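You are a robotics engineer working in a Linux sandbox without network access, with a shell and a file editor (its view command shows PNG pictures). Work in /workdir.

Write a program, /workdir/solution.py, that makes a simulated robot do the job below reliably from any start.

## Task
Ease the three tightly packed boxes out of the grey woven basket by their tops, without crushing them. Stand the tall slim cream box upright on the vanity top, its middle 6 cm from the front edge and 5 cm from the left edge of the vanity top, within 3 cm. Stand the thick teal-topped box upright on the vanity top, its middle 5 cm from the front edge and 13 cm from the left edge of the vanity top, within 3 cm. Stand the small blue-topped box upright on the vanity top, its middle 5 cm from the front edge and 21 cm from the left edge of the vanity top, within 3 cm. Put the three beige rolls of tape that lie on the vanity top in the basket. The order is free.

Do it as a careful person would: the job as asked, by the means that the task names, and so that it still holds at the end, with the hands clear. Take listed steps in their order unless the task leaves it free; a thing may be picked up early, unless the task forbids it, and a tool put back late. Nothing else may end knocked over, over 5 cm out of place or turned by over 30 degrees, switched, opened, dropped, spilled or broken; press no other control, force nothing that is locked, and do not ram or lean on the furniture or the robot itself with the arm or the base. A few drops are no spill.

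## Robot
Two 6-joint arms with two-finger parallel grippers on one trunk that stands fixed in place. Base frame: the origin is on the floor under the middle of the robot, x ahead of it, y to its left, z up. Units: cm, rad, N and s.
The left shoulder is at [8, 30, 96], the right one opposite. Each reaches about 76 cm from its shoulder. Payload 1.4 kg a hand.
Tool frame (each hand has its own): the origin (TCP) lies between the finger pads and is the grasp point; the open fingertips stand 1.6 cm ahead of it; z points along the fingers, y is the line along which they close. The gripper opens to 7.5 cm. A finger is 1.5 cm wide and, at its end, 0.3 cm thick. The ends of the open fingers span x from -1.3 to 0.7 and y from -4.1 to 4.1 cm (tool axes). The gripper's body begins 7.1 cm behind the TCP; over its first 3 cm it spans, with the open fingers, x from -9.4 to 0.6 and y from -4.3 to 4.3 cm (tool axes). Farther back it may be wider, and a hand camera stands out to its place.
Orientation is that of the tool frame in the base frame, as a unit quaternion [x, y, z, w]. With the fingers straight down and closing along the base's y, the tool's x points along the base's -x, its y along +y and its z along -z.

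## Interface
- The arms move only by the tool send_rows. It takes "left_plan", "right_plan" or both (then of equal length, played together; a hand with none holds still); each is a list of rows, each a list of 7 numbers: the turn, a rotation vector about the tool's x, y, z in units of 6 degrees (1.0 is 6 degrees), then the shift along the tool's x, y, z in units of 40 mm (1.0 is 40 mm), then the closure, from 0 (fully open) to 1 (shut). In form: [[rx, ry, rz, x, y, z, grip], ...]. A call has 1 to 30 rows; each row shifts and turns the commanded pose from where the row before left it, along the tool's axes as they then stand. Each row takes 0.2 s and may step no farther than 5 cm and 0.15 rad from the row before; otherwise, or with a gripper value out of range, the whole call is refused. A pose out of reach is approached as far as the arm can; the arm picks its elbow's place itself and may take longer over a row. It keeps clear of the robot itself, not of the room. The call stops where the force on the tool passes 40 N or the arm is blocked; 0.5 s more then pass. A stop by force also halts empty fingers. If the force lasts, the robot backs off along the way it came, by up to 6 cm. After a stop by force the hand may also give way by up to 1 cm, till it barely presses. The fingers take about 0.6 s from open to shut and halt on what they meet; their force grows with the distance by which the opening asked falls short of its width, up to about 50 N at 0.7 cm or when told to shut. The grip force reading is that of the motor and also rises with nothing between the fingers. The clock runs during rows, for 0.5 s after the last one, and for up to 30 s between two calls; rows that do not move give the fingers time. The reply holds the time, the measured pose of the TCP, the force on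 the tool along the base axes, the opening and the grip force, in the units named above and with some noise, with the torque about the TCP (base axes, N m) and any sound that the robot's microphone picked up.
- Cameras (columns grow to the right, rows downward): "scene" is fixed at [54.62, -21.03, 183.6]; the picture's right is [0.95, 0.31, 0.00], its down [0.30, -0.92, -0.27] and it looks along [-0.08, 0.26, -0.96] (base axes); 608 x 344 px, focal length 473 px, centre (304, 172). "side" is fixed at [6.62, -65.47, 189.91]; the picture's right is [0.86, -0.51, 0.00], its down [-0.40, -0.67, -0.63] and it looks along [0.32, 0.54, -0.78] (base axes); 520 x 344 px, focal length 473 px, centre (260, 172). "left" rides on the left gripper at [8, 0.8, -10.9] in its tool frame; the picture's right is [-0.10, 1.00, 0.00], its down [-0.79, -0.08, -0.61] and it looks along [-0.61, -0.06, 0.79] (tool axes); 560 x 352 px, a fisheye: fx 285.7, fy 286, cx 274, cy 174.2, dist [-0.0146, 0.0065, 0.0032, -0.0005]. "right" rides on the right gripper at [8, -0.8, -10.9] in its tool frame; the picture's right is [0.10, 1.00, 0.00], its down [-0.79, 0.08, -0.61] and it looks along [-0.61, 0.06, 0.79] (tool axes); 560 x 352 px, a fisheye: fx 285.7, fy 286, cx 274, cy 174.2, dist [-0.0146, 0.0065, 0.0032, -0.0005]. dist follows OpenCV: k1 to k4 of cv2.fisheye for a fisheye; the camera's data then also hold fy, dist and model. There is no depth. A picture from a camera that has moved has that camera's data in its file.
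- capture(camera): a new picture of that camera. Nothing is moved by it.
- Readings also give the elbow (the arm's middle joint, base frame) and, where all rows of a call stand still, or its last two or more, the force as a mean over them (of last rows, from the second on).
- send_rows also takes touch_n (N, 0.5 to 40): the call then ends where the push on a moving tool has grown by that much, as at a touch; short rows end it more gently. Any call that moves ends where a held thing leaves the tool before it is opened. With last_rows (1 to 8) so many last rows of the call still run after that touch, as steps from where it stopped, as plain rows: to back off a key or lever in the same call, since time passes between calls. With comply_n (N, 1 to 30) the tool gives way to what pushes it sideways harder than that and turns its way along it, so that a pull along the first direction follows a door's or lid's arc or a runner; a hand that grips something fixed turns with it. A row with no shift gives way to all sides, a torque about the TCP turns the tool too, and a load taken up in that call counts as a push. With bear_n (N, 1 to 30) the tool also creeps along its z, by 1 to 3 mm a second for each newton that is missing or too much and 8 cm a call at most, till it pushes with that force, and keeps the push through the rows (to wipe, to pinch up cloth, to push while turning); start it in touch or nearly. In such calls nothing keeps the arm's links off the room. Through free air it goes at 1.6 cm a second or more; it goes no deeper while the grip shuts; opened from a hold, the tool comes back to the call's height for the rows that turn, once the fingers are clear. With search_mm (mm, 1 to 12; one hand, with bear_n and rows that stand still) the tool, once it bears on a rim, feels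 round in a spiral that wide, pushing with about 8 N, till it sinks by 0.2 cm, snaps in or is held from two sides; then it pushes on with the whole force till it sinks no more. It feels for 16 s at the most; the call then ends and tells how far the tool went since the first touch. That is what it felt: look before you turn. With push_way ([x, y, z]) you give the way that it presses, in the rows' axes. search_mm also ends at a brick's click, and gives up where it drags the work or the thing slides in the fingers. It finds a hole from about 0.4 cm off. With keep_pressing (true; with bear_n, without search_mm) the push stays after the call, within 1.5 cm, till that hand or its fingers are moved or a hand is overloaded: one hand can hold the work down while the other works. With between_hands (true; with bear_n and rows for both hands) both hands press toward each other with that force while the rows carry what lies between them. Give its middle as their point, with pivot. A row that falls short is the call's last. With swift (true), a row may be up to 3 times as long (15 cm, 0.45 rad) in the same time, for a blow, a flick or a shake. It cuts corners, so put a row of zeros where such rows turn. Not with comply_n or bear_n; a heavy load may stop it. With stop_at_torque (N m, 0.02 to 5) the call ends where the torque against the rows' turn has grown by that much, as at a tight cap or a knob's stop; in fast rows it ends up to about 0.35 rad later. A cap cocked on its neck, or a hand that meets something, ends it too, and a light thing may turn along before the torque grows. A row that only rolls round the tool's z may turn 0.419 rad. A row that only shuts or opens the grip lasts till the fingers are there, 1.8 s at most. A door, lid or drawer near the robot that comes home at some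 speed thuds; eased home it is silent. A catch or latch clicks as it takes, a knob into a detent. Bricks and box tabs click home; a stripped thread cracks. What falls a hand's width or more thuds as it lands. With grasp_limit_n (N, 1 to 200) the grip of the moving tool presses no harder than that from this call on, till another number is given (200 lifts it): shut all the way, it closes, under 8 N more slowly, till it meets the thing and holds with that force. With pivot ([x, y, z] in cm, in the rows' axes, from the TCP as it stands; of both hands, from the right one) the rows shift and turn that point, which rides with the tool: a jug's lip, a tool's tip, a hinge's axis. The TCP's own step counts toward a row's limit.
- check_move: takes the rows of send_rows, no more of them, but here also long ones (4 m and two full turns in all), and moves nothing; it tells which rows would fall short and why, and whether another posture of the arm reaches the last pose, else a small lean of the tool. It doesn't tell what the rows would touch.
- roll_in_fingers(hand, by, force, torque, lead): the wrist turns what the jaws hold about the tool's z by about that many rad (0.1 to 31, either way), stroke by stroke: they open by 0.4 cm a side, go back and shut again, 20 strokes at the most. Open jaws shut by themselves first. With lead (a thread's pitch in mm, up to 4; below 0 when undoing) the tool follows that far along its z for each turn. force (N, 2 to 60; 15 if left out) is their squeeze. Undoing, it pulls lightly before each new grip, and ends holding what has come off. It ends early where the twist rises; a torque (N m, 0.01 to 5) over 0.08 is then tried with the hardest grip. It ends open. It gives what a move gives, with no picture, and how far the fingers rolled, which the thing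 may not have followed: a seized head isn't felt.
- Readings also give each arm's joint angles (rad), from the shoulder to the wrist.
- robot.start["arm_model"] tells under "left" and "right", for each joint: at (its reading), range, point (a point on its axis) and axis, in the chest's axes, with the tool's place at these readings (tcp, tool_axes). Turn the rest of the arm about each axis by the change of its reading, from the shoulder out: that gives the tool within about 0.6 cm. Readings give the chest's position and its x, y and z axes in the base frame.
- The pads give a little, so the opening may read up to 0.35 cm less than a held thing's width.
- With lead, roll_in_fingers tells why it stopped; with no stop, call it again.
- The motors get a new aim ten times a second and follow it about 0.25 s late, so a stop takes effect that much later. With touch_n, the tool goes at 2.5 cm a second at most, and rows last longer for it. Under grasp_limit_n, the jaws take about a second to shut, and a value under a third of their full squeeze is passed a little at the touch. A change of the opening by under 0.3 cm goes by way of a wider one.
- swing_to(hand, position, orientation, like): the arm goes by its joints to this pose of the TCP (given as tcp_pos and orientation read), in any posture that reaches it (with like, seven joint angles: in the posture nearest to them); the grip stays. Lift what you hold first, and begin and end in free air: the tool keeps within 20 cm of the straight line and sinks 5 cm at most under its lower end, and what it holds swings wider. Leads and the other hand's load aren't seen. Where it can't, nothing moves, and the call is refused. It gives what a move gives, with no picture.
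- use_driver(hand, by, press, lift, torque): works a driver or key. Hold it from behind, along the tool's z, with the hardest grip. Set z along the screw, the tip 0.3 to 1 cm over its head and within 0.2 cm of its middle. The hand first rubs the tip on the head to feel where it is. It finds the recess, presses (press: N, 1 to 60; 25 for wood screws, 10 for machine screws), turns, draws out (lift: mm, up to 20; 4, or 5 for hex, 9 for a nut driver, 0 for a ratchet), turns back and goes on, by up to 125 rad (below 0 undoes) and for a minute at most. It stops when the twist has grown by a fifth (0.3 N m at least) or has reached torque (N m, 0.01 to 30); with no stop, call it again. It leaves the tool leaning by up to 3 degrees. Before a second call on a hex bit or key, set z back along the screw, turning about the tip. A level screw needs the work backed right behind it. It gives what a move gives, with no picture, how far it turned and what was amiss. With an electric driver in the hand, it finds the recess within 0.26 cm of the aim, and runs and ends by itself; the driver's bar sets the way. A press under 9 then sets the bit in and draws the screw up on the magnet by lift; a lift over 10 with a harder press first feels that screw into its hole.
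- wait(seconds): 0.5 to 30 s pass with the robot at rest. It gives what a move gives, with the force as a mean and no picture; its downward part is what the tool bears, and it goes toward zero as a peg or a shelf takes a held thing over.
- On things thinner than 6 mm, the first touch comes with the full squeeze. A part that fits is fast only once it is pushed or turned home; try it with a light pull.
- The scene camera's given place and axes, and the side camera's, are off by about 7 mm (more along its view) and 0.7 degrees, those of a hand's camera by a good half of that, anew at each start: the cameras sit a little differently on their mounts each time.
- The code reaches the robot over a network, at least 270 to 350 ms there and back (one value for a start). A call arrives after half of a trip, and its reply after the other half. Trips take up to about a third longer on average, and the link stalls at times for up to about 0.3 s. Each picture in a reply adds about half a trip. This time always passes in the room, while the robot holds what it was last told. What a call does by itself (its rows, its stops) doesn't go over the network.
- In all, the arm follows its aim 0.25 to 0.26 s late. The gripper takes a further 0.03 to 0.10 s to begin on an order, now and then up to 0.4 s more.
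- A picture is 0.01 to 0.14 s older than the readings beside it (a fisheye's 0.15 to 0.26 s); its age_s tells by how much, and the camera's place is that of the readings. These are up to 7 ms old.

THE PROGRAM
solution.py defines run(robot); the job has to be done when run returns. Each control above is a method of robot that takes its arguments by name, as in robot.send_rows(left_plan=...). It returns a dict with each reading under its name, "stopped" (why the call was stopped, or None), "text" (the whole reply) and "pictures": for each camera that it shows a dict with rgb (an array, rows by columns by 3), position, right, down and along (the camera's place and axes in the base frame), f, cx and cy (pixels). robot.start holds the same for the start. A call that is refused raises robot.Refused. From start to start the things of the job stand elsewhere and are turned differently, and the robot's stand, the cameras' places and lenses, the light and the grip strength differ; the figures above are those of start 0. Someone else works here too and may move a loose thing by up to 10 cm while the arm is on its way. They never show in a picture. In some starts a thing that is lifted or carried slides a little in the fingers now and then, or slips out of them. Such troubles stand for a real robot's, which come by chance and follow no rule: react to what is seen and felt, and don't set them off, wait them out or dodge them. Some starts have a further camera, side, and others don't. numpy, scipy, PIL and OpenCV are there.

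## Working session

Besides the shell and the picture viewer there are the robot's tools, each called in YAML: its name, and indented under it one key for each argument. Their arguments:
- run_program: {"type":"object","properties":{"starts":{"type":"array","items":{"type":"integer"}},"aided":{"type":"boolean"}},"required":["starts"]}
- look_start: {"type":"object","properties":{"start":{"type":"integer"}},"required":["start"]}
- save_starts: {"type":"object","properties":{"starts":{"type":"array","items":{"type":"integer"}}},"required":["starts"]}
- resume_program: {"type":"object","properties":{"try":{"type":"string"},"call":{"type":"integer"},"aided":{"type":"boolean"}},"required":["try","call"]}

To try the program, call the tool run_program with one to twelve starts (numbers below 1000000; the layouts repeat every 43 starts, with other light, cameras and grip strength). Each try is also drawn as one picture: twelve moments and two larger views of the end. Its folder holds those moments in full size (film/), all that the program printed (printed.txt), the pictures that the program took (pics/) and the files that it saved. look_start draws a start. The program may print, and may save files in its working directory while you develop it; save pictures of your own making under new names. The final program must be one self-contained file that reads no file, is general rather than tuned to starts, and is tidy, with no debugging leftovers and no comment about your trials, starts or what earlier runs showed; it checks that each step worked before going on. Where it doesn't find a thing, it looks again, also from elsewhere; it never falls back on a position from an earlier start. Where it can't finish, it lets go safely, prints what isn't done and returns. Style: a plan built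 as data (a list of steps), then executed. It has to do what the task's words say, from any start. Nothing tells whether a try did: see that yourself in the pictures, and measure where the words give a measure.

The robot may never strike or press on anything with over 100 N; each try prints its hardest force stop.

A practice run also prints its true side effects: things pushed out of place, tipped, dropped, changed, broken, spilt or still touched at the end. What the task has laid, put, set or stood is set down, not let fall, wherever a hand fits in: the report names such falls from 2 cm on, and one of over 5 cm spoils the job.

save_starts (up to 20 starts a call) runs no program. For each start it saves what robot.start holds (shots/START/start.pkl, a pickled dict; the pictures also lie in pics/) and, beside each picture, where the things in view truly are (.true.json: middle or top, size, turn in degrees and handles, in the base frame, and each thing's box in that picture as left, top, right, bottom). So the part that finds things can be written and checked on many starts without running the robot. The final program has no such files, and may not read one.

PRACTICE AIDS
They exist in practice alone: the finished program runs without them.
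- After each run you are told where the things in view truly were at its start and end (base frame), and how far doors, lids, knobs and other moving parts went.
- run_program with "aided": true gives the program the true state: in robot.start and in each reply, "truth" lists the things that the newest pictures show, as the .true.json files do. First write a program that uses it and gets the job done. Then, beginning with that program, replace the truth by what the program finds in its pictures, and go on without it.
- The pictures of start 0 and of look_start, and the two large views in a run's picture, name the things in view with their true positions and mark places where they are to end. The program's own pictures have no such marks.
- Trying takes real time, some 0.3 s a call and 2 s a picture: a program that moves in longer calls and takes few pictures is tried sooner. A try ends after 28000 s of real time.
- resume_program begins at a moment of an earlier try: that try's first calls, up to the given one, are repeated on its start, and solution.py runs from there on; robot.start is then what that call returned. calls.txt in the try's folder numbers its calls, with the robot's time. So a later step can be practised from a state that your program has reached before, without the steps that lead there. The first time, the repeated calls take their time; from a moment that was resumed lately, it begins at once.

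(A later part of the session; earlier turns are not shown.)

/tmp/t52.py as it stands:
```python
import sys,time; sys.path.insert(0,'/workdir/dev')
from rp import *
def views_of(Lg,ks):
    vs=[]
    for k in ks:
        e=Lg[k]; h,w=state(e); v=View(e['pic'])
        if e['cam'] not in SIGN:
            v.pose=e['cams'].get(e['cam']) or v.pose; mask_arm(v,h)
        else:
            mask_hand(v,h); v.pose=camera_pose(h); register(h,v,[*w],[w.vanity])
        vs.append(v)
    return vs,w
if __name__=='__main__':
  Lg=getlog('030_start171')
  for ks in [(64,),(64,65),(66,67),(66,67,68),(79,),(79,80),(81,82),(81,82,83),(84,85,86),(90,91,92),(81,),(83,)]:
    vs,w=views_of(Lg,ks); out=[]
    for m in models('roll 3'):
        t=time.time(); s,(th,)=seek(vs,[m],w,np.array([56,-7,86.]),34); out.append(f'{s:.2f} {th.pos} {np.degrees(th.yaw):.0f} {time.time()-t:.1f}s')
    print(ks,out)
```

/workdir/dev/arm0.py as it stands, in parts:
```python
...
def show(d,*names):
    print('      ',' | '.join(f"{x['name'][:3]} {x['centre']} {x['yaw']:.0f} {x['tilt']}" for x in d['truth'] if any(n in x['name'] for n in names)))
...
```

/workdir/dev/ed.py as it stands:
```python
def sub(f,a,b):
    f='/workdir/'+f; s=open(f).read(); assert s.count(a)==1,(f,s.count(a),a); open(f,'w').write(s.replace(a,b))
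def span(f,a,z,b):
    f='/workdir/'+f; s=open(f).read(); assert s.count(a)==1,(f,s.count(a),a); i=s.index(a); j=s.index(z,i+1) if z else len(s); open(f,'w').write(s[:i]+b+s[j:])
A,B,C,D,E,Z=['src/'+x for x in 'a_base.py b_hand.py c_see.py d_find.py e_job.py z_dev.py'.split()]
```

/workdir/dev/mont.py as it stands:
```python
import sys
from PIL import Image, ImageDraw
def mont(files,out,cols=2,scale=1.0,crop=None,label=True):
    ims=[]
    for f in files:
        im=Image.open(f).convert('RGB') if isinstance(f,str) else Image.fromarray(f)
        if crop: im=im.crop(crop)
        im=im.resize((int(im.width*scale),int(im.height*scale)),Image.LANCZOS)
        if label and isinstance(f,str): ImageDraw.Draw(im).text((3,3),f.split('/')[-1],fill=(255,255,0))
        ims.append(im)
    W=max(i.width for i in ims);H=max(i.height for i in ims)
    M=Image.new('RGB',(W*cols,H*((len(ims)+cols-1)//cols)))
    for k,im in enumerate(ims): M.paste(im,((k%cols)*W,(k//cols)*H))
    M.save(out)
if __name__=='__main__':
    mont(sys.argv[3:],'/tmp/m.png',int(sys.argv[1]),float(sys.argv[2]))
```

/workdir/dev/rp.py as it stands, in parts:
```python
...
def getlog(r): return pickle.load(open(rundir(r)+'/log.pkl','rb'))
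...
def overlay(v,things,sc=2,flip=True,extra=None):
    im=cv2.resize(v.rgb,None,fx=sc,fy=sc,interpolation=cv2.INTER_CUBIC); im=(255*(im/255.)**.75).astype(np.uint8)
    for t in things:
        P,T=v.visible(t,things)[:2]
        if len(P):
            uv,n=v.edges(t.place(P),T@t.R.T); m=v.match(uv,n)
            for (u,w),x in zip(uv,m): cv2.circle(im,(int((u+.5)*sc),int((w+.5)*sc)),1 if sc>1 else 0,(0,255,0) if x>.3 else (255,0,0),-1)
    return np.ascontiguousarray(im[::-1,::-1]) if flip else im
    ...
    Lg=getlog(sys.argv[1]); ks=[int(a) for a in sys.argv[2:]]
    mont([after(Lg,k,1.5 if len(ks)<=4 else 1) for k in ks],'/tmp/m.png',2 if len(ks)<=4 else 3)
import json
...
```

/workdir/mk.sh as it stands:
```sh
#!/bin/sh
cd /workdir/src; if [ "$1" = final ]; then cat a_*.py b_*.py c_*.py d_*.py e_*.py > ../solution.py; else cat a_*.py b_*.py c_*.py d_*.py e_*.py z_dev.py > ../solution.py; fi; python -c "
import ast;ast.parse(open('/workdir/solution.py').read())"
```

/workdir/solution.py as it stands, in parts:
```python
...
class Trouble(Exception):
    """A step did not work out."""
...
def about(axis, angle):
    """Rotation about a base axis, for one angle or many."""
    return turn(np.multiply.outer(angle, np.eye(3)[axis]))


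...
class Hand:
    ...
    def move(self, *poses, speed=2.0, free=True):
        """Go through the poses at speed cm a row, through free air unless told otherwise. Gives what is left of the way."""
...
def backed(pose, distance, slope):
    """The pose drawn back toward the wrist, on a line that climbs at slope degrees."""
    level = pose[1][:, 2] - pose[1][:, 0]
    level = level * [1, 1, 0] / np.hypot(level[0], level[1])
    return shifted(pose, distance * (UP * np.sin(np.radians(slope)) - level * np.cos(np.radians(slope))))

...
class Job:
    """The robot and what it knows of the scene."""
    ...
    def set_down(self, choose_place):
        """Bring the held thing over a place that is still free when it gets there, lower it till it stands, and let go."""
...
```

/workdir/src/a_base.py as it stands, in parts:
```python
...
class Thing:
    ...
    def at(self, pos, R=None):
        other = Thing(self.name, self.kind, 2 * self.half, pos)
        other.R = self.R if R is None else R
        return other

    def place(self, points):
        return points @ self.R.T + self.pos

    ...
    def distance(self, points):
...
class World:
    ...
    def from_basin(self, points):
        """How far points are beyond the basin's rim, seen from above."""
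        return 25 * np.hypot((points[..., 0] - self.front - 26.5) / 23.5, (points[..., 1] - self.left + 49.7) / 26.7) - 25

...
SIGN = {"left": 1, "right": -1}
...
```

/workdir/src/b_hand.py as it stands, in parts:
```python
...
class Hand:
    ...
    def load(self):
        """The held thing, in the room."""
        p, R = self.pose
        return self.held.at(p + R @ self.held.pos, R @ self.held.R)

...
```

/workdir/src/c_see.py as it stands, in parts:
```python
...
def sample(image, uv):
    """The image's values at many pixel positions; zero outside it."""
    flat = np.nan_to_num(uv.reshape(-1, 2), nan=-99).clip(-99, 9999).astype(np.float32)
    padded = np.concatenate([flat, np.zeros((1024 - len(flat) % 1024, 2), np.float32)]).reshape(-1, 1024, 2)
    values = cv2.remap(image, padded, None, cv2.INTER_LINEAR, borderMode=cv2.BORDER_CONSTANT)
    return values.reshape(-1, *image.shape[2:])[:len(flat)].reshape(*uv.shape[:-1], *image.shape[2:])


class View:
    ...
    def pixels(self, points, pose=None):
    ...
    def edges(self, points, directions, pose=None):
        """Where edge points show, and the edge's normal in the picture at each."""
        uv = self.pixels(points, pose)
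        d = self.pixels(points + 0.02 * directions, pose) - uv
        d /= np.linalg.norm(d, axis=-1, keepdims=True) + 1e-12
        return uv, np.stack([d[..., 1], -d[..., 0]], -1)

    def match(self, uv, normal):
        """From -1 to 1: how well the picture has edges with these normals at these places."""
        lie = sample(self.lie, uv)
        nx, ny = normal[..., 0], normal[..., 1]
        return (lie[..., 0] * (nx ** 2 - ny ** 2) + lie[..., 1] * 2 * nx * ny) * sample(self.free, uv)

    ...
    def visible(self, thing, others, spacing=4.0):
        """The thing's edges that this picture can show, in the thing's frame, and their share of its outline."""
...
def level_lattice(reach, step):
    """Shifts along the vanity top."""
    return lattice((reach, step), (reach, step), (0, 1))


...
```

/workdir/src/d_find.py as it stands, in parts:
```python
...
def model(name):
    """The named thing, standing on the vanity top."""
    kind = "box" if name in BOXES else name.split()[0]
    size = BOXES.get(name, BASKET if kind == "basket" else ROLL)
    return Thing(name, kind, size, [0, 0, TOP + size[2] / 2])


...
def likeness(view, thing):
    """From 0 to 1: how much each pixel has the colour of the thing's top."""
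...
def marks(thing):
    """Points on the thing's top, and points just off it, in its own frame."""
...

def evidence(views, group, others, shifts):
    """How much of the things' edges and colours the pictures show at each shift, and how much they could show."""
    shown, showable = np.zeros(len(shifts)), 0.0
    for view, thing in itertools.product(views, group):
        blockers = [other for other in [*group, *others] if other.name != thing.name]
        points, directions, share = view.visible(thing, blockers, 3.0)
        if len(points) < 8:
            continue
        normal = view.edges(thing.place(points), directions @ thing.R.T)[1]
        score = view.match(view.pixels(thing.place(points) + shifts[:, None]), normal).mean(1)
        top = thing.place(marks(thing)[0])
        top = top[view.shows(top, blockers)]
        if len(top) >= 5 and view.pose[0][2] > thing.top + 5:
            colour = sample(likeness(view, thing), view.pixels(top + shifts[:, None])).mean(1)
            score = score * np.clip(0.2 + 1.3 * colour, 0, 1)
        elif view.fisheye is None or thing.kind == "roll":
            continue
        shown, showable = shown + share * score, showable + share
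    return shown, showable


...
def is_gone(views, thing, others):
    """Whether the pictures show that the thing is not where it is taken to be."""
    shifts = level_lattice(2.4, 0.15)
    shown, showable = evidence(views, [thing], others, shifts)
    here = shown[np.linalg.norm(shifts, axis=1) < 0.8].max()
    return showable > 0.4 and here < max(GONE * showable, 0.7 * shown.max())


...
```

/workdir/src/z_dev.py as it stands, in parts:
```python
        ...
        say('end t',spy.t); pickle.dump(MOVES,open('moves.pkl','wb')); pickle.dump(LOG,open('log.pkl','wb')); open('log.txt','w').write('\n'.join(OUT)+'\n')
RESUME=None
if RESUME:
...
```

```bash
cd /workdir && cat runs/031_start171/log.txt | cut -c1-170
```

```text
== overview t359
      ~roll [67.8, 3.6, 87.8] 0
      ~roll [55.1, -7.1, 87.4] 90
      ~roll [66.8, 4.2, 86.2] 0
  look#1 fixed  bt:0.53[0.1 1.2] cm:0.72[-0.1 0.8] tl:0.80[-0.0 0.9] be:0.70[0.1 0.9]
  look#1 fixed  bt:0.57[0.1 1.2] cm:0.70[-0.1 0.9] tl:0.61[-0.1 0.9] be:0.67[0.1 0.9]
  look#2 t364 at [41.0 -3.9 107.2] err [-0.0 0.9 0.4] [-0.3 -1.2 0.9]  bt:0.31[0.1 1.1] cm:0.75[-0.1 0.9] tl:0.70[-0.1 0.9] be:0.71[0.1 0.9]
    seek roll 3 0.52 [55.1 -6.3 87.6] 30
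  look#4 fixed  bt:0.54[0.1 1.1] cm:0.72[-0.1 0.8] tl:0.79[-0.0 0.9] be:0.69[0.1 0.9] r3:0.46[0.1 1.0]
  look#4 fixed  bt:0.56[0.1 1.2] cm:0.71[-0.1 0.9] tl:0.63[-0.1 0.9] be:0.65[0.1 0.9] r3:0.49[0.1 0.9]
== stow_roll t364
  look#5 fixed  bt:0.53[0.1 1.2] cm:0.72[-0.1 0.8] tl:0.80[-0.0 0.9] be:0.70[0.1 0.9] r3:0.46[0.1 0.9]
  plan_drop left [-2.7 -2.9 95.7] az 25 tilt 82
  plan_roll left roll 3 [55.2 -6.2 87.6] -1.73 [-60  45]
  plan_drop right [-0.6 -2.3 94.7] az 40 tilt 62
  plan_roll right roll 3 [55.2 -6.2 87.6] 1.32 [25 50]
== use right t364
  plan_roll right roll 3 [55.2 -6.2 87.6] 1.32 [25 50]
    GONE roll 3 #6 1
    GONE roll 3 #7 2
  look#7 fixed  bt:0.54[0.1 1.2] cm:0.72[-0.1 0.8] tl:0.79[-0.0 0.9] be:0.70[0.1 0.9]
  look#7 fixed  bt:0.55[0.1 1.2] cm:0.70[-0.1 0.9] tl:0.61[-0.1 0.9] be:0.66[0.1 0.9]
   TROUBLE in close_in the roll 3 has moved
   TROUBLE in stow_roll the roll 3 has moved
== recover t374
== overview t378
  look#9 fixed  bt:0.53[0.1 1.2] cm:0.72[-0.1 0.8] tl:0.80[-0.0 0.9] be:0.70[0.1 0.9]
  look#9 fixed  bt:0.56[0.1 1.2] cm:0.69[-0.1 0.9] tl:0.63[-0.1 0.9] be:0.67[0.1 0.9]
  look#10 t385 at [41.1 -3.8 107.2] err [-0.0 1.0 0.4] [-0.3 -1.2 1.0]  bt:0.27[0.1 1.2] cm:0.74[-0.1 0.9] tl:0.71[-0.1 0.9] be:0.69[0.1 0.9]
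    seek roll 3 0.53 [55.2 -6.2 87.6] 30
  look#12 fixed  bt:0.53[0.1 1.2] cm:0.73[-0.1 0.8] tl:0.80[-0.0 0.9] be:0.69[0.1 0.9] r3:0.45[0.1 1.0]
  look#12 fixed  bt:0.57[0.1 1.2] cm:0.70[-0.1 0.9] tl:0.62[-0.1 0.9] be:0.65[0.1 0.9] r3:0.49[0.1 0.9]
== stow_roll t385
  look#13 fixed  bt:0.53[0.1 1.2] cm:0.73[-0.1 0.8] tl:0.80[-0.0 0.9] be:0.69[0.1 0.9] r3:0.46[0.1 0.9]
  plan_drop left [-2.7 -2.9 98.5] az 25 tilt 82
  plan_roll left roll 3 [55.2 -6.2 87.6] -1.73 [-60  45]
  plan_drop right [-0.6 -2.3 94.7] az 40 tilt 62
  plan_roll right roll 3 [55.2 -6.2 87.6] 2.23 [35 60]
== use right t385
  plan_roll right roll 3 [55.2 -6.2 87.6] 2.23 [35 60]
    GONE roll 3 #14 1
    GONE roll 3 #15 2
  look#15 fixed  bt:0.53[0.1 1.2] cm:0.72[-0.1 0.8] tl:0.79[-0.0 0.9] be:0.70[0.1 0.9]
  look#15 fixed  bt:0.56[0.1 1.2] cm:0.70[-0.1 0.9] tl:0.61[-0.1 0.9] be:0.66[0.1 0.9]
   TROUBLE in close_in the roll 3 has moved
   TROUBLE in stow_roll the roll 3 has moved
== recover t395
== overview t400
  look#17 fixed  bt:0.53[0.1 1.2] cm:0.72[-0.1 0.8] tl:0.79[-0.0 0.9] be:0.70[0.1 0.9]
  look#17 fixed  bt:0.57[0.1 1.2] cm:0.69[-0.1 0.9] tl:0.63[-0.1 0.9] be:0.66[0.1 0.9]
  look#18 t407 at [41.2 -3.9 107.1] err [-0.0 1.0 0.4] [-0.4 -1.2 0.9]  bt:0.31[0.1 1.2] cm:0.75[-0.1 0.9] tl:0.70[-0.1 0.9] be:0.71[0.1 0.9]
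    seek roll 3 0.53 [55.2 -6.2 87.6] 33
  look#20 fixed  bt:0.53[0.1 1.2] cm:0.73[-0.1 0.8] tl:0.79[-0.0 0.9] be:0.69[0.1 0.9] r3:0.49[0.1 1.0]
  look#20 fixed  bt:0.56[0.1 1.2] cm:0.71[-0.1 0.9] tl:0.62[-0.1 0.9] be:0.65[0.1 0.9] r3:0.47[0.1 0.9]
== stow_roll t407
  look#21 fixed  bt:0.53[0.1 1.2] cm:0.73[-0.1 0.8] tl:0.80[-0.0 0.9] be:0.69[0.1 0.9] r3:0.49[0.1 0.9]
  plan_drop left [-2.7 -2.9 95.7] az 25 tilt 82
  plan_roll left roll 3 [55.2 -6.2 87.6] -1.76 [-60  45]
  plan_drop right [-0.6 -2.3 94.7] az 40 tilt 62
  plan_roll right roll 3 [55.2 -6.2 87.6] 1.27 [40 45]
== use right t407
  plan_roll right roll 3 [55.2 -6.2 87.6] 1.27 [40 45]
  look#22 fixed  bt:0.55[0.1 1.2] cm:0.72[-0.1 0.8] tl:0.79[-0.0 0.9] be:0.70[0.1 0.9] r3:0.33[0.1 0.9]
  look#23 t418 at [52.5 -8.4 94.8] err [-0.1 1.0 0.3] [-0.5 -1.7 0.7]  bt:0.43[0.1 1.2] cm:0.66[-0.1 0.8] tl:0.64[-0.0 0.9] be:0.72[0.2 1.0] r3:0.51[0.1 0.8]
  look#24 t424 at [54.1 -7.3 90.7] err [0.0 0.8 0.3] [-0.8 -1.4 0.6]  bt:0.45[0.1 1.2] cm:0.61[-0.1 0.8] tl:0.67[-0.0 0.9] be:0.68[0.2 1.0] r3:0.50[0.0 0.7]
  look#25 t426 at [54.7 -6.7 88.1] err [-0.0 0.7 0.3] [-0.7 -1.6 0.5]  bt:0.56[0.1 1.2] cm:0.61[-0.1 0.8] tl:0.61[-0.0 0.9] be:0.65[0.2 1.0] r3:0.47[0.0 0.7]
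  take roll 3 gap 1.56
  plan_drop right [0.3 -2.1 93.7] az 25 tilt 66
    route slow 1.5s 3
      ~roll [67.4, 3.4, 98.4] 90
    load 0.64 depth 4.4 tilt 97 off[0.5 0.5 0.0] 0.1s
  look#26 t441 at [66.7 4.0 98.8] err [-0.4 1.3 0.3] [-0.0 -1.4 -0.1]  bt:0.53[0.2 1.3] tl:0.74[-0.0 1.0] be:0.44[0.2 0.9]
  look#27 fixed  bt:0.46[0.2 1.3] cm:0.72[-0.1 0.8] tl:0.77[-0.0 0.9] be:0.47[0.2 0.9]
  plan_drop right [-0.2 -2.1 93.7] az 25 tilt 66
== overview t452
      ~roll [67.8, 3.6, 90.8] 98
  look#29 fixed  bt:0.41[0.2 1.2] cm:0.72[-0.1 0.8] tl:0.78[-0.0 0.9] be:0.53[0.2 0.9]
  look#29 fixed  bt:0.52[0.1 1.2] be:0.57[0.1 0.9]
  look#30 t460 at [41.1 -4.0 107.7] err [0.0 1.0 0.4] [-0.4 -1.3 1.0]  bt:0.28[0.1 1.2] cm:0.73[-0.1 0.8] tl:0.72[-0.0 0.9] be:0.70[0.1 0.9]
  look#32 fixed  bt:0.52[0.1 1.2] cm:0.73[-0.1 0.8] tl:0.79[-0.0 0.9] be:0.70[0.1 0.9]
  look#32 fixed  bt:0.54[0.1 1.2] cm:0.71[-0.1 0.9] tl:0.62[-0.1 0.9] be:0.66[0.1 0.9]
    beige 14.1
    beige 19.5
    beige 10.3
== overview t460
  look#34 fixed  bt:0.52[0.1 1.2] cm:0.72[-0.1 0.8] tl:0.80[-0.0 0.9] be:0.69[0.1 0.9]
  look#34 fixed  bt:0.55[0.1 1.2] cm:0.70[-0.1 0.9] tl:0.64[-0.1 0.9] be:0.66[0.1 0.9]
  look#35 t468 at [41.1 -3.8 107.0] err [0.0 0.9 0.4] [-0.4 -1.2 0.9]  bt:0.31[0.1 1.2] cm:0.75[-0.1 0.9] tl:0.71[-0.1 0.9] be:0.71[0.1 0.9]
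  look#37 fixed  bt:0.53[0.1 1.2] cm:0.73[-0.1 0.8] tl:0.79[-0.0 0.9] be:0.69[0.1 0.9]
  look#37 fixed  bt:0.56[0.1 1.2] cm:0.71[-0.1 0.9] tl:0.62[-0.1 0.9] be:0.66[0.1 0.9]
end t 467.6
```

View /workdir/runs/031_start171/film.png

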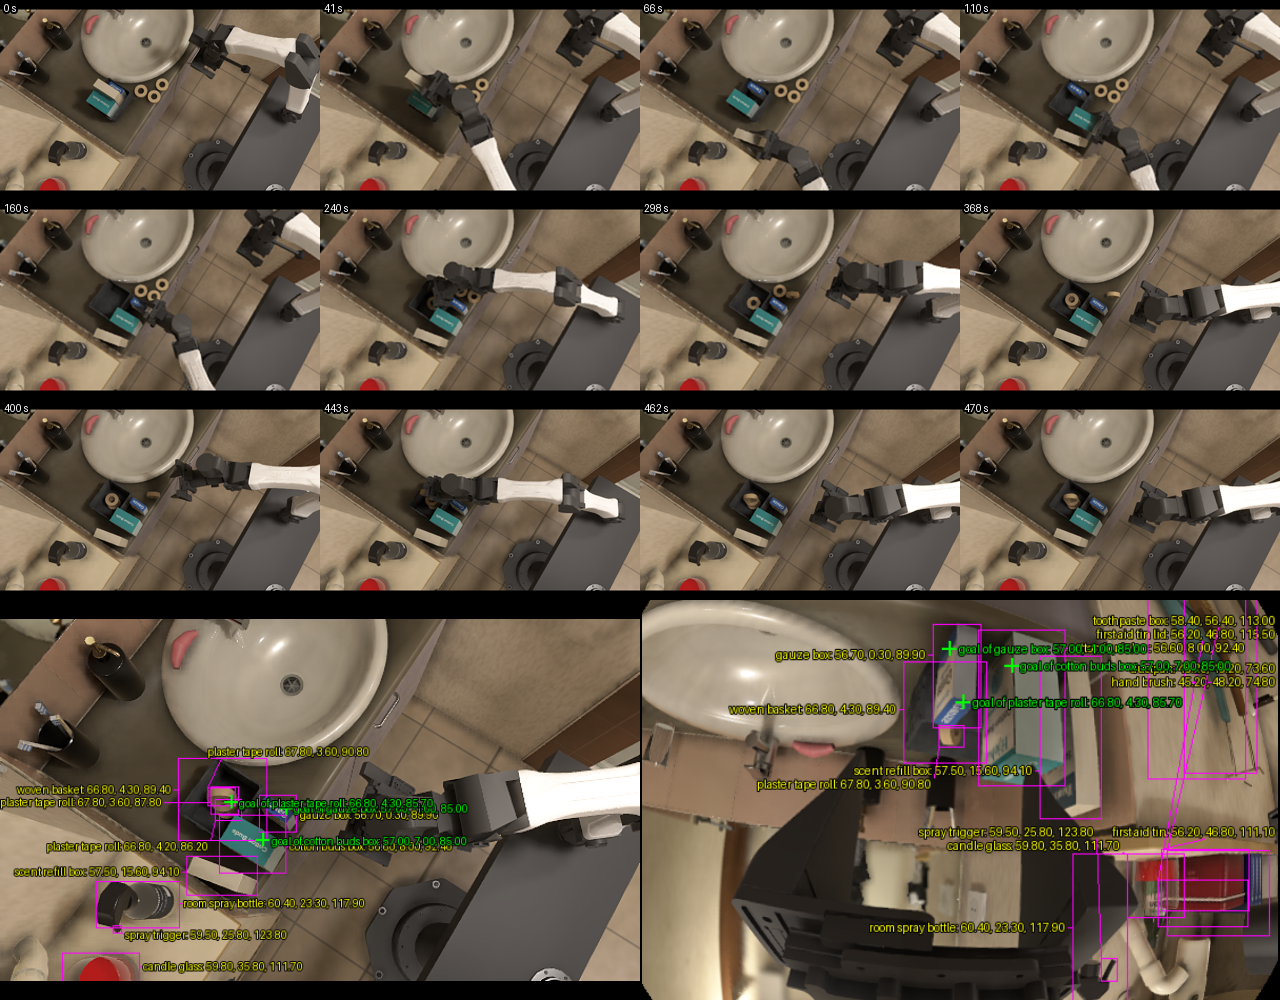

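```bash
cd /workdir && ./mk.sh && cat > /tmp/t55.py <<'EOF'
import sys,time; sys.path.insert(0,'/workdir/dev'); sys.path.insert(0,'/tmp')
from rp import *
from t52 import views_of
Lg=getlog('031_start171'); ims=[]
for k in (6,7,14,15,22):
    (v,),w=views_of(Lg,(k,)); th=w['roll 3']
    shifts = level_lattice(2.4, 0.15); shown, showable = evidence([v], [th], w, shifts)
    here = shown[np.linalg.norm(shifts, axis=1) < 0.8].max()
    P,T,sh=v.visible(th,w,3.0); e=v.match(*v.edges(th.place(P),T@th.R.T)).mean() if len(P) else 0
    top=th.place(marks(th)[0]); c=sample(likeness(v,th),v.pixels(top)); ti=sample(v.tint,v.pixels(top))
    print(k,'here %.2f max %.2f showable %.2f edges %.2f colour %.2f'%(here,shown.max(),showable,e,c.mean()),ti.mean(0))
    im=overlay(v,[th],5,False); u,q=(v.pixels(th.pos)*5).astype(int); ims.append(im[max(0,q-160):q+160,max(0,u-160):u+160])
mont(ims,'/tmp/m.png',5)
EOF
python /tmp/t55.py
```

```text
6 here 0.05 max 0.05 showable 0.47 edges 0.55 colour 0.02 [-0.4   0.09 -0.16]
7 here 0.12 max 0.12 showable 0.94 edges 0.49 colour 0.07 [-0.2   0.1  -0.15]
14 here 0.11 max 0.11 showable 0.80 edges 0.62 colour 0.02 [-0.25  0.11 -0.18]
15 here 0.09 max 0.09 showable 0.82 edges 0.48 colour 0.06 [-0.21  0.09 -0.14]
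22 here 0.00 max 0.00 showable 0.00 edges 0.44 colour 0.01 [-0.54  0.08 -0.13]
```

View /tmp/m.png

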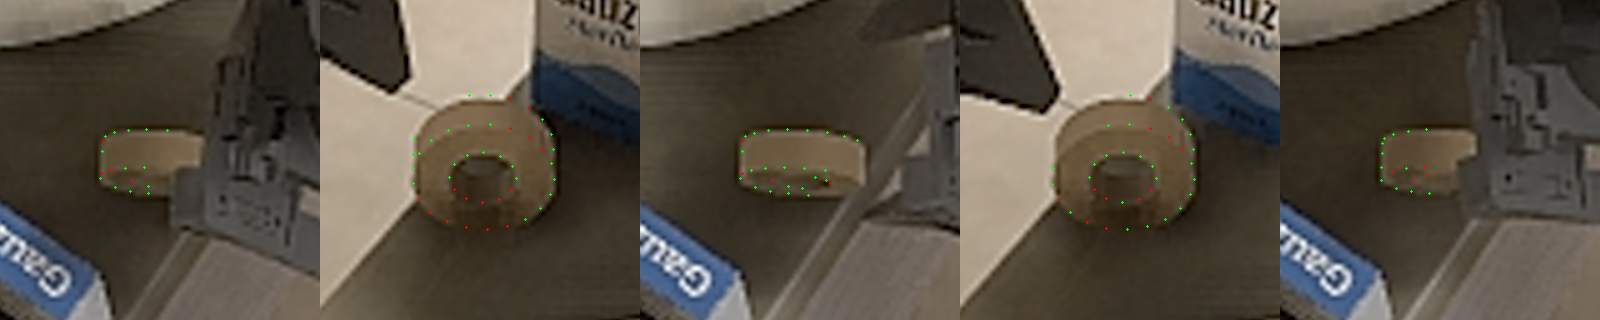

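```bash
cd /workdir && cat > /tmp/e6.py <<'EOF'
import sys; sys.path.insert(0,'/workdir/dev')
from ed import *
sub(D,'''def evidence(views, group, others, shifts):
    """How much of the things' edges and colours the pictures show at each shift, and how much they could show."""''',
'''def evidence(views, group, others, shifts, colourless=0.2):
    """How much of the things' edges and colours the pictures show at each shift, and how much they could show.

    Edges without the right colour count by the share colourless.
    """''')
sub(D,'''np.clip(0.2 + 1.3 * colour, 0, 1)''','''np.clip(colourless + 1.3 * colour, 0, 1)''')
sub(D,'''    """Whether the pictures show that the thing is not where it is taken to be."""
    shifts = level_lattice(2.4, 0.15)
    shown, showable = evidence(views, [thing], others, shifts)''','''    """Whether the pictures show that the thing is not where it is taken to be. A roll may lie in the hand's shadow."""
    shifts = level_lattice(2.4, 0.15)
    shown, showable = evidence(views, [thing], others, shifts, 0.45 if thing.kind == "roll" else 0.2)''')
EOF
python /tmp/e6.py && ./mk.sh && cat > /tmp/t56.py <<'EOF'
import sys,time; sys.path.insert(0,'/workdir/dev'); sys.path.insert(0,'/tmp')
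from rp import *
from t52 import views_of
rng=np.random.default_rng(0)
runs=sorted(glob.glob('/workdir/runs/030_start*')+glob.glob('/workdir/runs/031_start*'))[int(sys.argv[1])::2]
shifts = level_lattice(2.4, 0.15); near=np.linalg.norm(shifts, axis=1) < 0.8
R={}
for r in runs:
    Lg=pickle.load(open(r+'/log.pkl','rb'))
    for k,e in enumerate(Lg):
        if e['cam'] not in SIGN and e['world'] and e['cams'].get(e['cam']):
            (v,),w=views_of(Lg,(k,))
            rolls=[t for t in w if t.kind=='roll']
            ph=[]
            for _ in range(2):
                p=model('roll 9').at([w.front+rng.uniform(3,14),w.left-rng.uniform(18,36),85.8])
                if all(t.distance(p.pos)>2.7 for t in w) and w.from_basin(p.pos)>2: ph.append(p)
            for kind,ts in (('real',rolls),('phantom',ph)):
                for t in ts:
                    for c in (0.2,0.45):
                        shown,showable=evidence([v],[t],w,shifts,c)
                        if showable>0.4: R.setdefault((kind,c),[]).append(shown[near].max()/showable)
pickle.dump(R,open(f'/tmp/R{sys.argv[1]}.pkl','wb'))
EOF
(python /tmp/t56.py 0 & python /tmp/t56.py 1; wait); python - <<'EOF'
import pickle,numpy as np
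A,B=[pickle.load(open(f'/tmp/R{i}.pkl','rb')) for i in (0,1)]
for k in A:
    x=np.array(A[k]+B[k]); print(k,len(x),np.percentile(x,[0,1,5,50,95,99,100]).round(2),(x<0.17).mean().round(3))
EOF
```

```text
('real', 0.2) 681 [0.08 0.15 0.24 0.85 0.93 0.93 0.93] 0.015
('real', 0.45) 681 [0.18 0.31 0.44 0.85 0.93 0.93 0.93] 0.0
('phantom', 0.2) 133 [-0.02 -0.01  0.    0.02  0.06  0.13  0.21] 0.992
('phantom', 0.45) 133 [-0.03 -0.01  0.01  0.05  0.1   0.22  0.29] 0.977
```

```bash
cd /workdir && ./mk.sh && sed -i 's/^RESUME=None/RESUME=("030_start171",87,2)/' solution.py && cat >> solution.py <<'EOF'
_take=Job.take; _once=[]
def take(j,name):
    _take(j,name)
    if not _once:
        _once.append(1); h=j.hand
        h.move(backed(h.pose,4.0,75),speed=1.0)
        o=j.origin; target=o.at(o.pos+[1.5,-4,0],about(2,np.radians(-35)-o.yaw)@o.R)
        j.set_down(lambda:target)
        j.tried['right',name]=[np.array([a,t]) for a in (-40,-30) for t in range(20,76,5)]*0
        global roll_grasp
        rg=roll_grasp
        def roll_grasp(roll,heading,tilt):
            p,R=rg(roll,heading,tilt)
            return (p+[100,0,0],R) if roll.on_edge and heading<0 else (p,R)
        raise Trouble('probe')
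Job.take=take
EOF
```

```text
(no output)
```

resume_program:
  try: "030_start171"
  call: 199
  aided: true

```text
start 171: the program ran to its end; ended at 482 s after 75 calls; force stops 0; side effects: none; picture: runs/032_start171/film.png
truly, at the start (base frame, cm): scent refill box middle [67.2, 2.7, 94.5], turned 0.0 degrees; vanity top left end top [66.0, 8.5, 85.0], turned -90.0 degrees; cotton buds box middle [67.2, 7.1, 92.8], turned 0.0 degrees; gauze box middle [67.2, -0.2, 90.3], turned 0.0 degrees; plaster tape roll middle [60.5, -6.0, 85.8], turned -90.0 degrees; woven basket middle [67.2, 4.0, 89.4], turned -90.0 degrees; plaster tape roll middle [54.7, -7.0, 85.8], turned -90.0 degrees; plaster tape roll middle [54.7, -13.0, 85.8], turned -90.0 degrees; hand brush middle [45.2, 48.2, 74.8], turned -90.0 degrees; dustpan middle [48.2, 48.2, 73.6], turned -90.0 degrees; candle glass middle [59.8, 35.8, 111.7], turned -90.0 degrees; first aid tin middle [56.2, 46.8, 111.1], turned -90.0 degrees; first aid tin lid middle [56.2, 46.8, 115.5], turned to -0.0 degrees (shut 0.0, open 100.0); room spray bottle middle [60.4, 23.3, 117.9], turned -160.0 degrees; hand cream sachet middle [65.0, -65.0, 85.2], turned -90.0 degrees
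truly, at the end (base frame, cm): scent refill box middle [57.5, 15.6, 94.1], turned 13.0 degrees; vanity top left end top [66.0, 8.5, 85.0], turned -90.0 degrees; cotton buds box middle [56.6, 8.0, 92.4], turned 4.0 degrees; gauze box middle [56.7, 0.3, 89.9], turned -2.0 degrees; plaster tape roll middle [68.0, 3.5, 87.8], turned -82.0 degrees; woven basket middle [66.8, 4.3, 89.4], turned -90.0 degrees; plaster tape roll middle [63.9, 1.1, 87.8], turned 95.0 degrees; plaster tape roll middle [66.9, 4.3, 86.2], turned -108.0 degrees; candle glass middle [59.8, 35.8, 111.7], turned -90.0 degrees; first aid tin middle [56.2, 46.8, 111.1], turned -90.0 degrees; room spray bottle middle [60.4, 23.3, 117.9], turned -160.0 degrees; first aid tin lid middle [56.2, 46.8, 115.5], turned to -0.0 degrees (shut 0.0, open 100.0); spray trigger middle [59.5, 25.8, 123.8], turned to -0.0 degrees (shut 0.0, open 22.0); hand brush middle [45.2, 48.2, 74.8], turned -90.0 degrees; toothpaste box middle [58.4, 56.4, 113.0], turned -87.0 degrees; dustpan middle [48.2, 48.2, 73.6], turned -90.0 degrees
truly, parts that move: first aid tin lid turns from 0 (shut) to 100 (open) degrees: -0 at the start, -0 to -0 on the way, -0 at the end; spray trigger turns from 0 (shut) to 22 (open) degrees: -0 at the start, -0 to -0 on the way, -0 at the end; basin tap lever turns from 0 (shut) to 25 (open) degrees: -0 at the start, -0 to -0 on the way, -0 at the end; soap dispenser pump slides from 0 (shut) to 14 (open) mm: -0 at the start, -0 to -0 on the way, -0 at the end
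put roll 3 of 3 in the basket: probe
```

```bash
cd /workdir && ./mk.sh && grep -v "fixed" runs/032_start171/log.txt | cut -c1-170
```

```text
== overview t359
      ~roll [67.8, 3.6, 87.8] 0
      ~roll [55.1, -7.1, 87.4] 90
      ~roll [66.8, 4.2, 86.2] 0
  look#2 t364 at [41.1 -3.9 107.2] err [-0.0 0.9 0.4] [-0.3 -1.2 1.0]  bt:0.29[0.1 1.2] cm:0.74[-0.1 0.9] tl:0.69[-0.1 0.9] be:0.70[0.1 0.9]
    seek roll 3 0.51 [55.3 -6.3 87.6] 30
== stow_roll t364
  plan_drop left [-2.7 -2.9 95.7] az 25 tilt 82
  plan_roll left roll 3 [55.2 -6.2 87.6] -1.74 [-60  45]
  plan_drop right [-0.6 -2.3 94.7] az 40 tilt 62
  plan_roll right roll 3 [55.2 -6.2 87.6] 1.32 [25 50]
== use right t364
  plan_roll right roll 3 [55.2 -6.2 87.6] 1.32 [25 50]
  look#7 t374 at [51.7 -7.7 94.9] err [-0.2 1.0 0.2] [-0.2 -1.7 0.6]  bt:0.28[0.1 1.2] cm:0.71[-0.1 0.8] tl:0.65[-0.0 0.9] be:0.70[0.1 0.9] r3:0.52[0.1 0.9]
  look#8 t378 at [53.5 -6.8 91.0] err [-0.2 1.0 0.3] [-0.3 -1.6 0.7]  bt:0.34[0.1 1.2] cm:0.72[-0.1 0.8] tl:0.65[-0.0 0.9] be:0.71[0.2 1.0] r3:0.51[0.1 0.9]
  look#9 t384 at [54.7 -6.4 88.1] err [-0.3 1.0 0.2] [-0.3 -1.7 0.5]  bt:0.41[0.1 1.2] cm:0.71[-0.1 0.8] tl:0.65[-0.0 0.9] be:0.72[0.2 1.0] r3:0.44[0.1 0.9]
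  take roll 3 gap 1.56
      ~roll [56.5, -11.0, 90.3] 90
    load 0.87 depth 3.5 tilt -92 off[0.2 0.9 0.1] 0.0s
  look#10 t398 at [56.1 -9.7 90.9] err [-0.2 1.2 0.1] [-0.4 -1.7 0.8]  bt:0.53[0.1 1.1] be:0.59[0.2 1.1]
      ~roll [56.4, -11.2, 88.3] 89
    load 0.80 depth 3.5 tilt -91 off[0.3 0.9 -0.1] 0.0s
  look#12 t401 at [56.1 -9.8 89.0] err [-0.3 1.4 0.2] [-0.5 -1.7 1.1]  bt:0.55[0.1 1.0] be:0.55[0.1 1.1]
      ~roll [56.7, -11.2, 87.4] 89
    load 0.78 depth 3.5 tilt -91 off[0.3 1.2 0.0] 0.0s
  look#13 t408 at [56.5 -9.8 88.0] err [-0.2 1.3 0.1] [-0.5 -1.6 0.8]  bt:0.55[0.1 1.0] be:0.55[0.2 1.1]
   TROUBLE in stow_roll probe
== recover t413
== overview t415
  look#16 t423 at [40.7 -3.9 107.6] err [-0.1 1.1 0.4] [-0.4 -1.2 1.2]  bt:0.30[0.1 1.1] cm:0.75[-0.1 0.9] tl:0.71[-0.0 0.9] be:0.71[0.1 0.9] r3:0.38[0.1 0.9]
== stow_roll t423
  plan_drop left [-2.6 -2.9 95.4] az 25 tilt 78
  plan_roll left roll 3 [57.0 -10.3 87.6] -inf None
  plan_drop right [0.2 -1.8 94.4] az 40 tilt 66
  plan_roll right roll 3 [57.0 -10.3 87.6] 0.33 [60 50]
== use right t423
  plan_roll right roll 3 [57.0 -10.3 87.6] 0.33 [60 50]
  look#21 t434 at [55.3 -13.7 94.7] err [0.0 1.0 0.3] [-0.6 -1.5 0.5]  bt:0.44[0.1 1.2] tl:0.68[-0.0 0.9] be:0.66[0.1 0.9] r3:0.56[0.1 0.9]
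  look#22 t437 at [56.1 -12.2 90.7] err [0.1 0.7 0.3] [-0.8 -1.4 0.2]  bt:0.54[0.1 1.2] tl:0.67[-0.0 0.9] be:0.66[0.1 0.9] r3:0.53[0.1 0.8]
  look#23 t439 at [56.7 -11.0 88.2] err [0.0 0.7 0.4] [-1.0 -1.4 0.2]  bt:0.49[0.1 1.2] tl:0.63[-0.0 0.9] be:0.62[0.1 1.0] r3:0.46[0.1 0.8]
  take roll 3 gap 4.92
  plan_drop right [1.2 -1.6 94.3] az 40 tilt 70
      ~roll [68.1, 3.2, 97.6] 109
    load 0.57 depth 4.0 tilt -113 off[0.3 1.0 0.2] 0.1s
  look#24 t452 at [67.7 3.5 97.7] err [-0.2 0.7 0.0] [-0.3 -1.3 -0.0]  bt:0.49[0.1 1.2] tl:0.71[-0.0 0.8] be:0.61[0.1 1.0]
  plan_drop right [1.2 -1.7 94.5] az 40 tilt 70
== overview t462
      ~roll [63.9, 1.1, 87.8] 90
  look#28 t472 at [41.0 -4.0 107.3] err [0.0 0.9 0.4] [-0.3 -1.3 1.1]  bt:0.28[0.1 1.2] cm:0.74[-0.1 0.8] tl:0.70[-0.0 0.9] be:0.70[0.1 0.9]
    beige 0.0
    beige 23.5
    beige 4.8
== overview t472
  look#33 t479 at [41.1 -3.7 107.4] err [-0.0 1.0 0.4] [-0.3 -1.2 1.0]  bt:0.28[0.1 1.2] cm:0.76[-0.1 0.9] tl:0.71[-0.1 0.9] be:0.71[0.1 0.9]
end t 479.2
```

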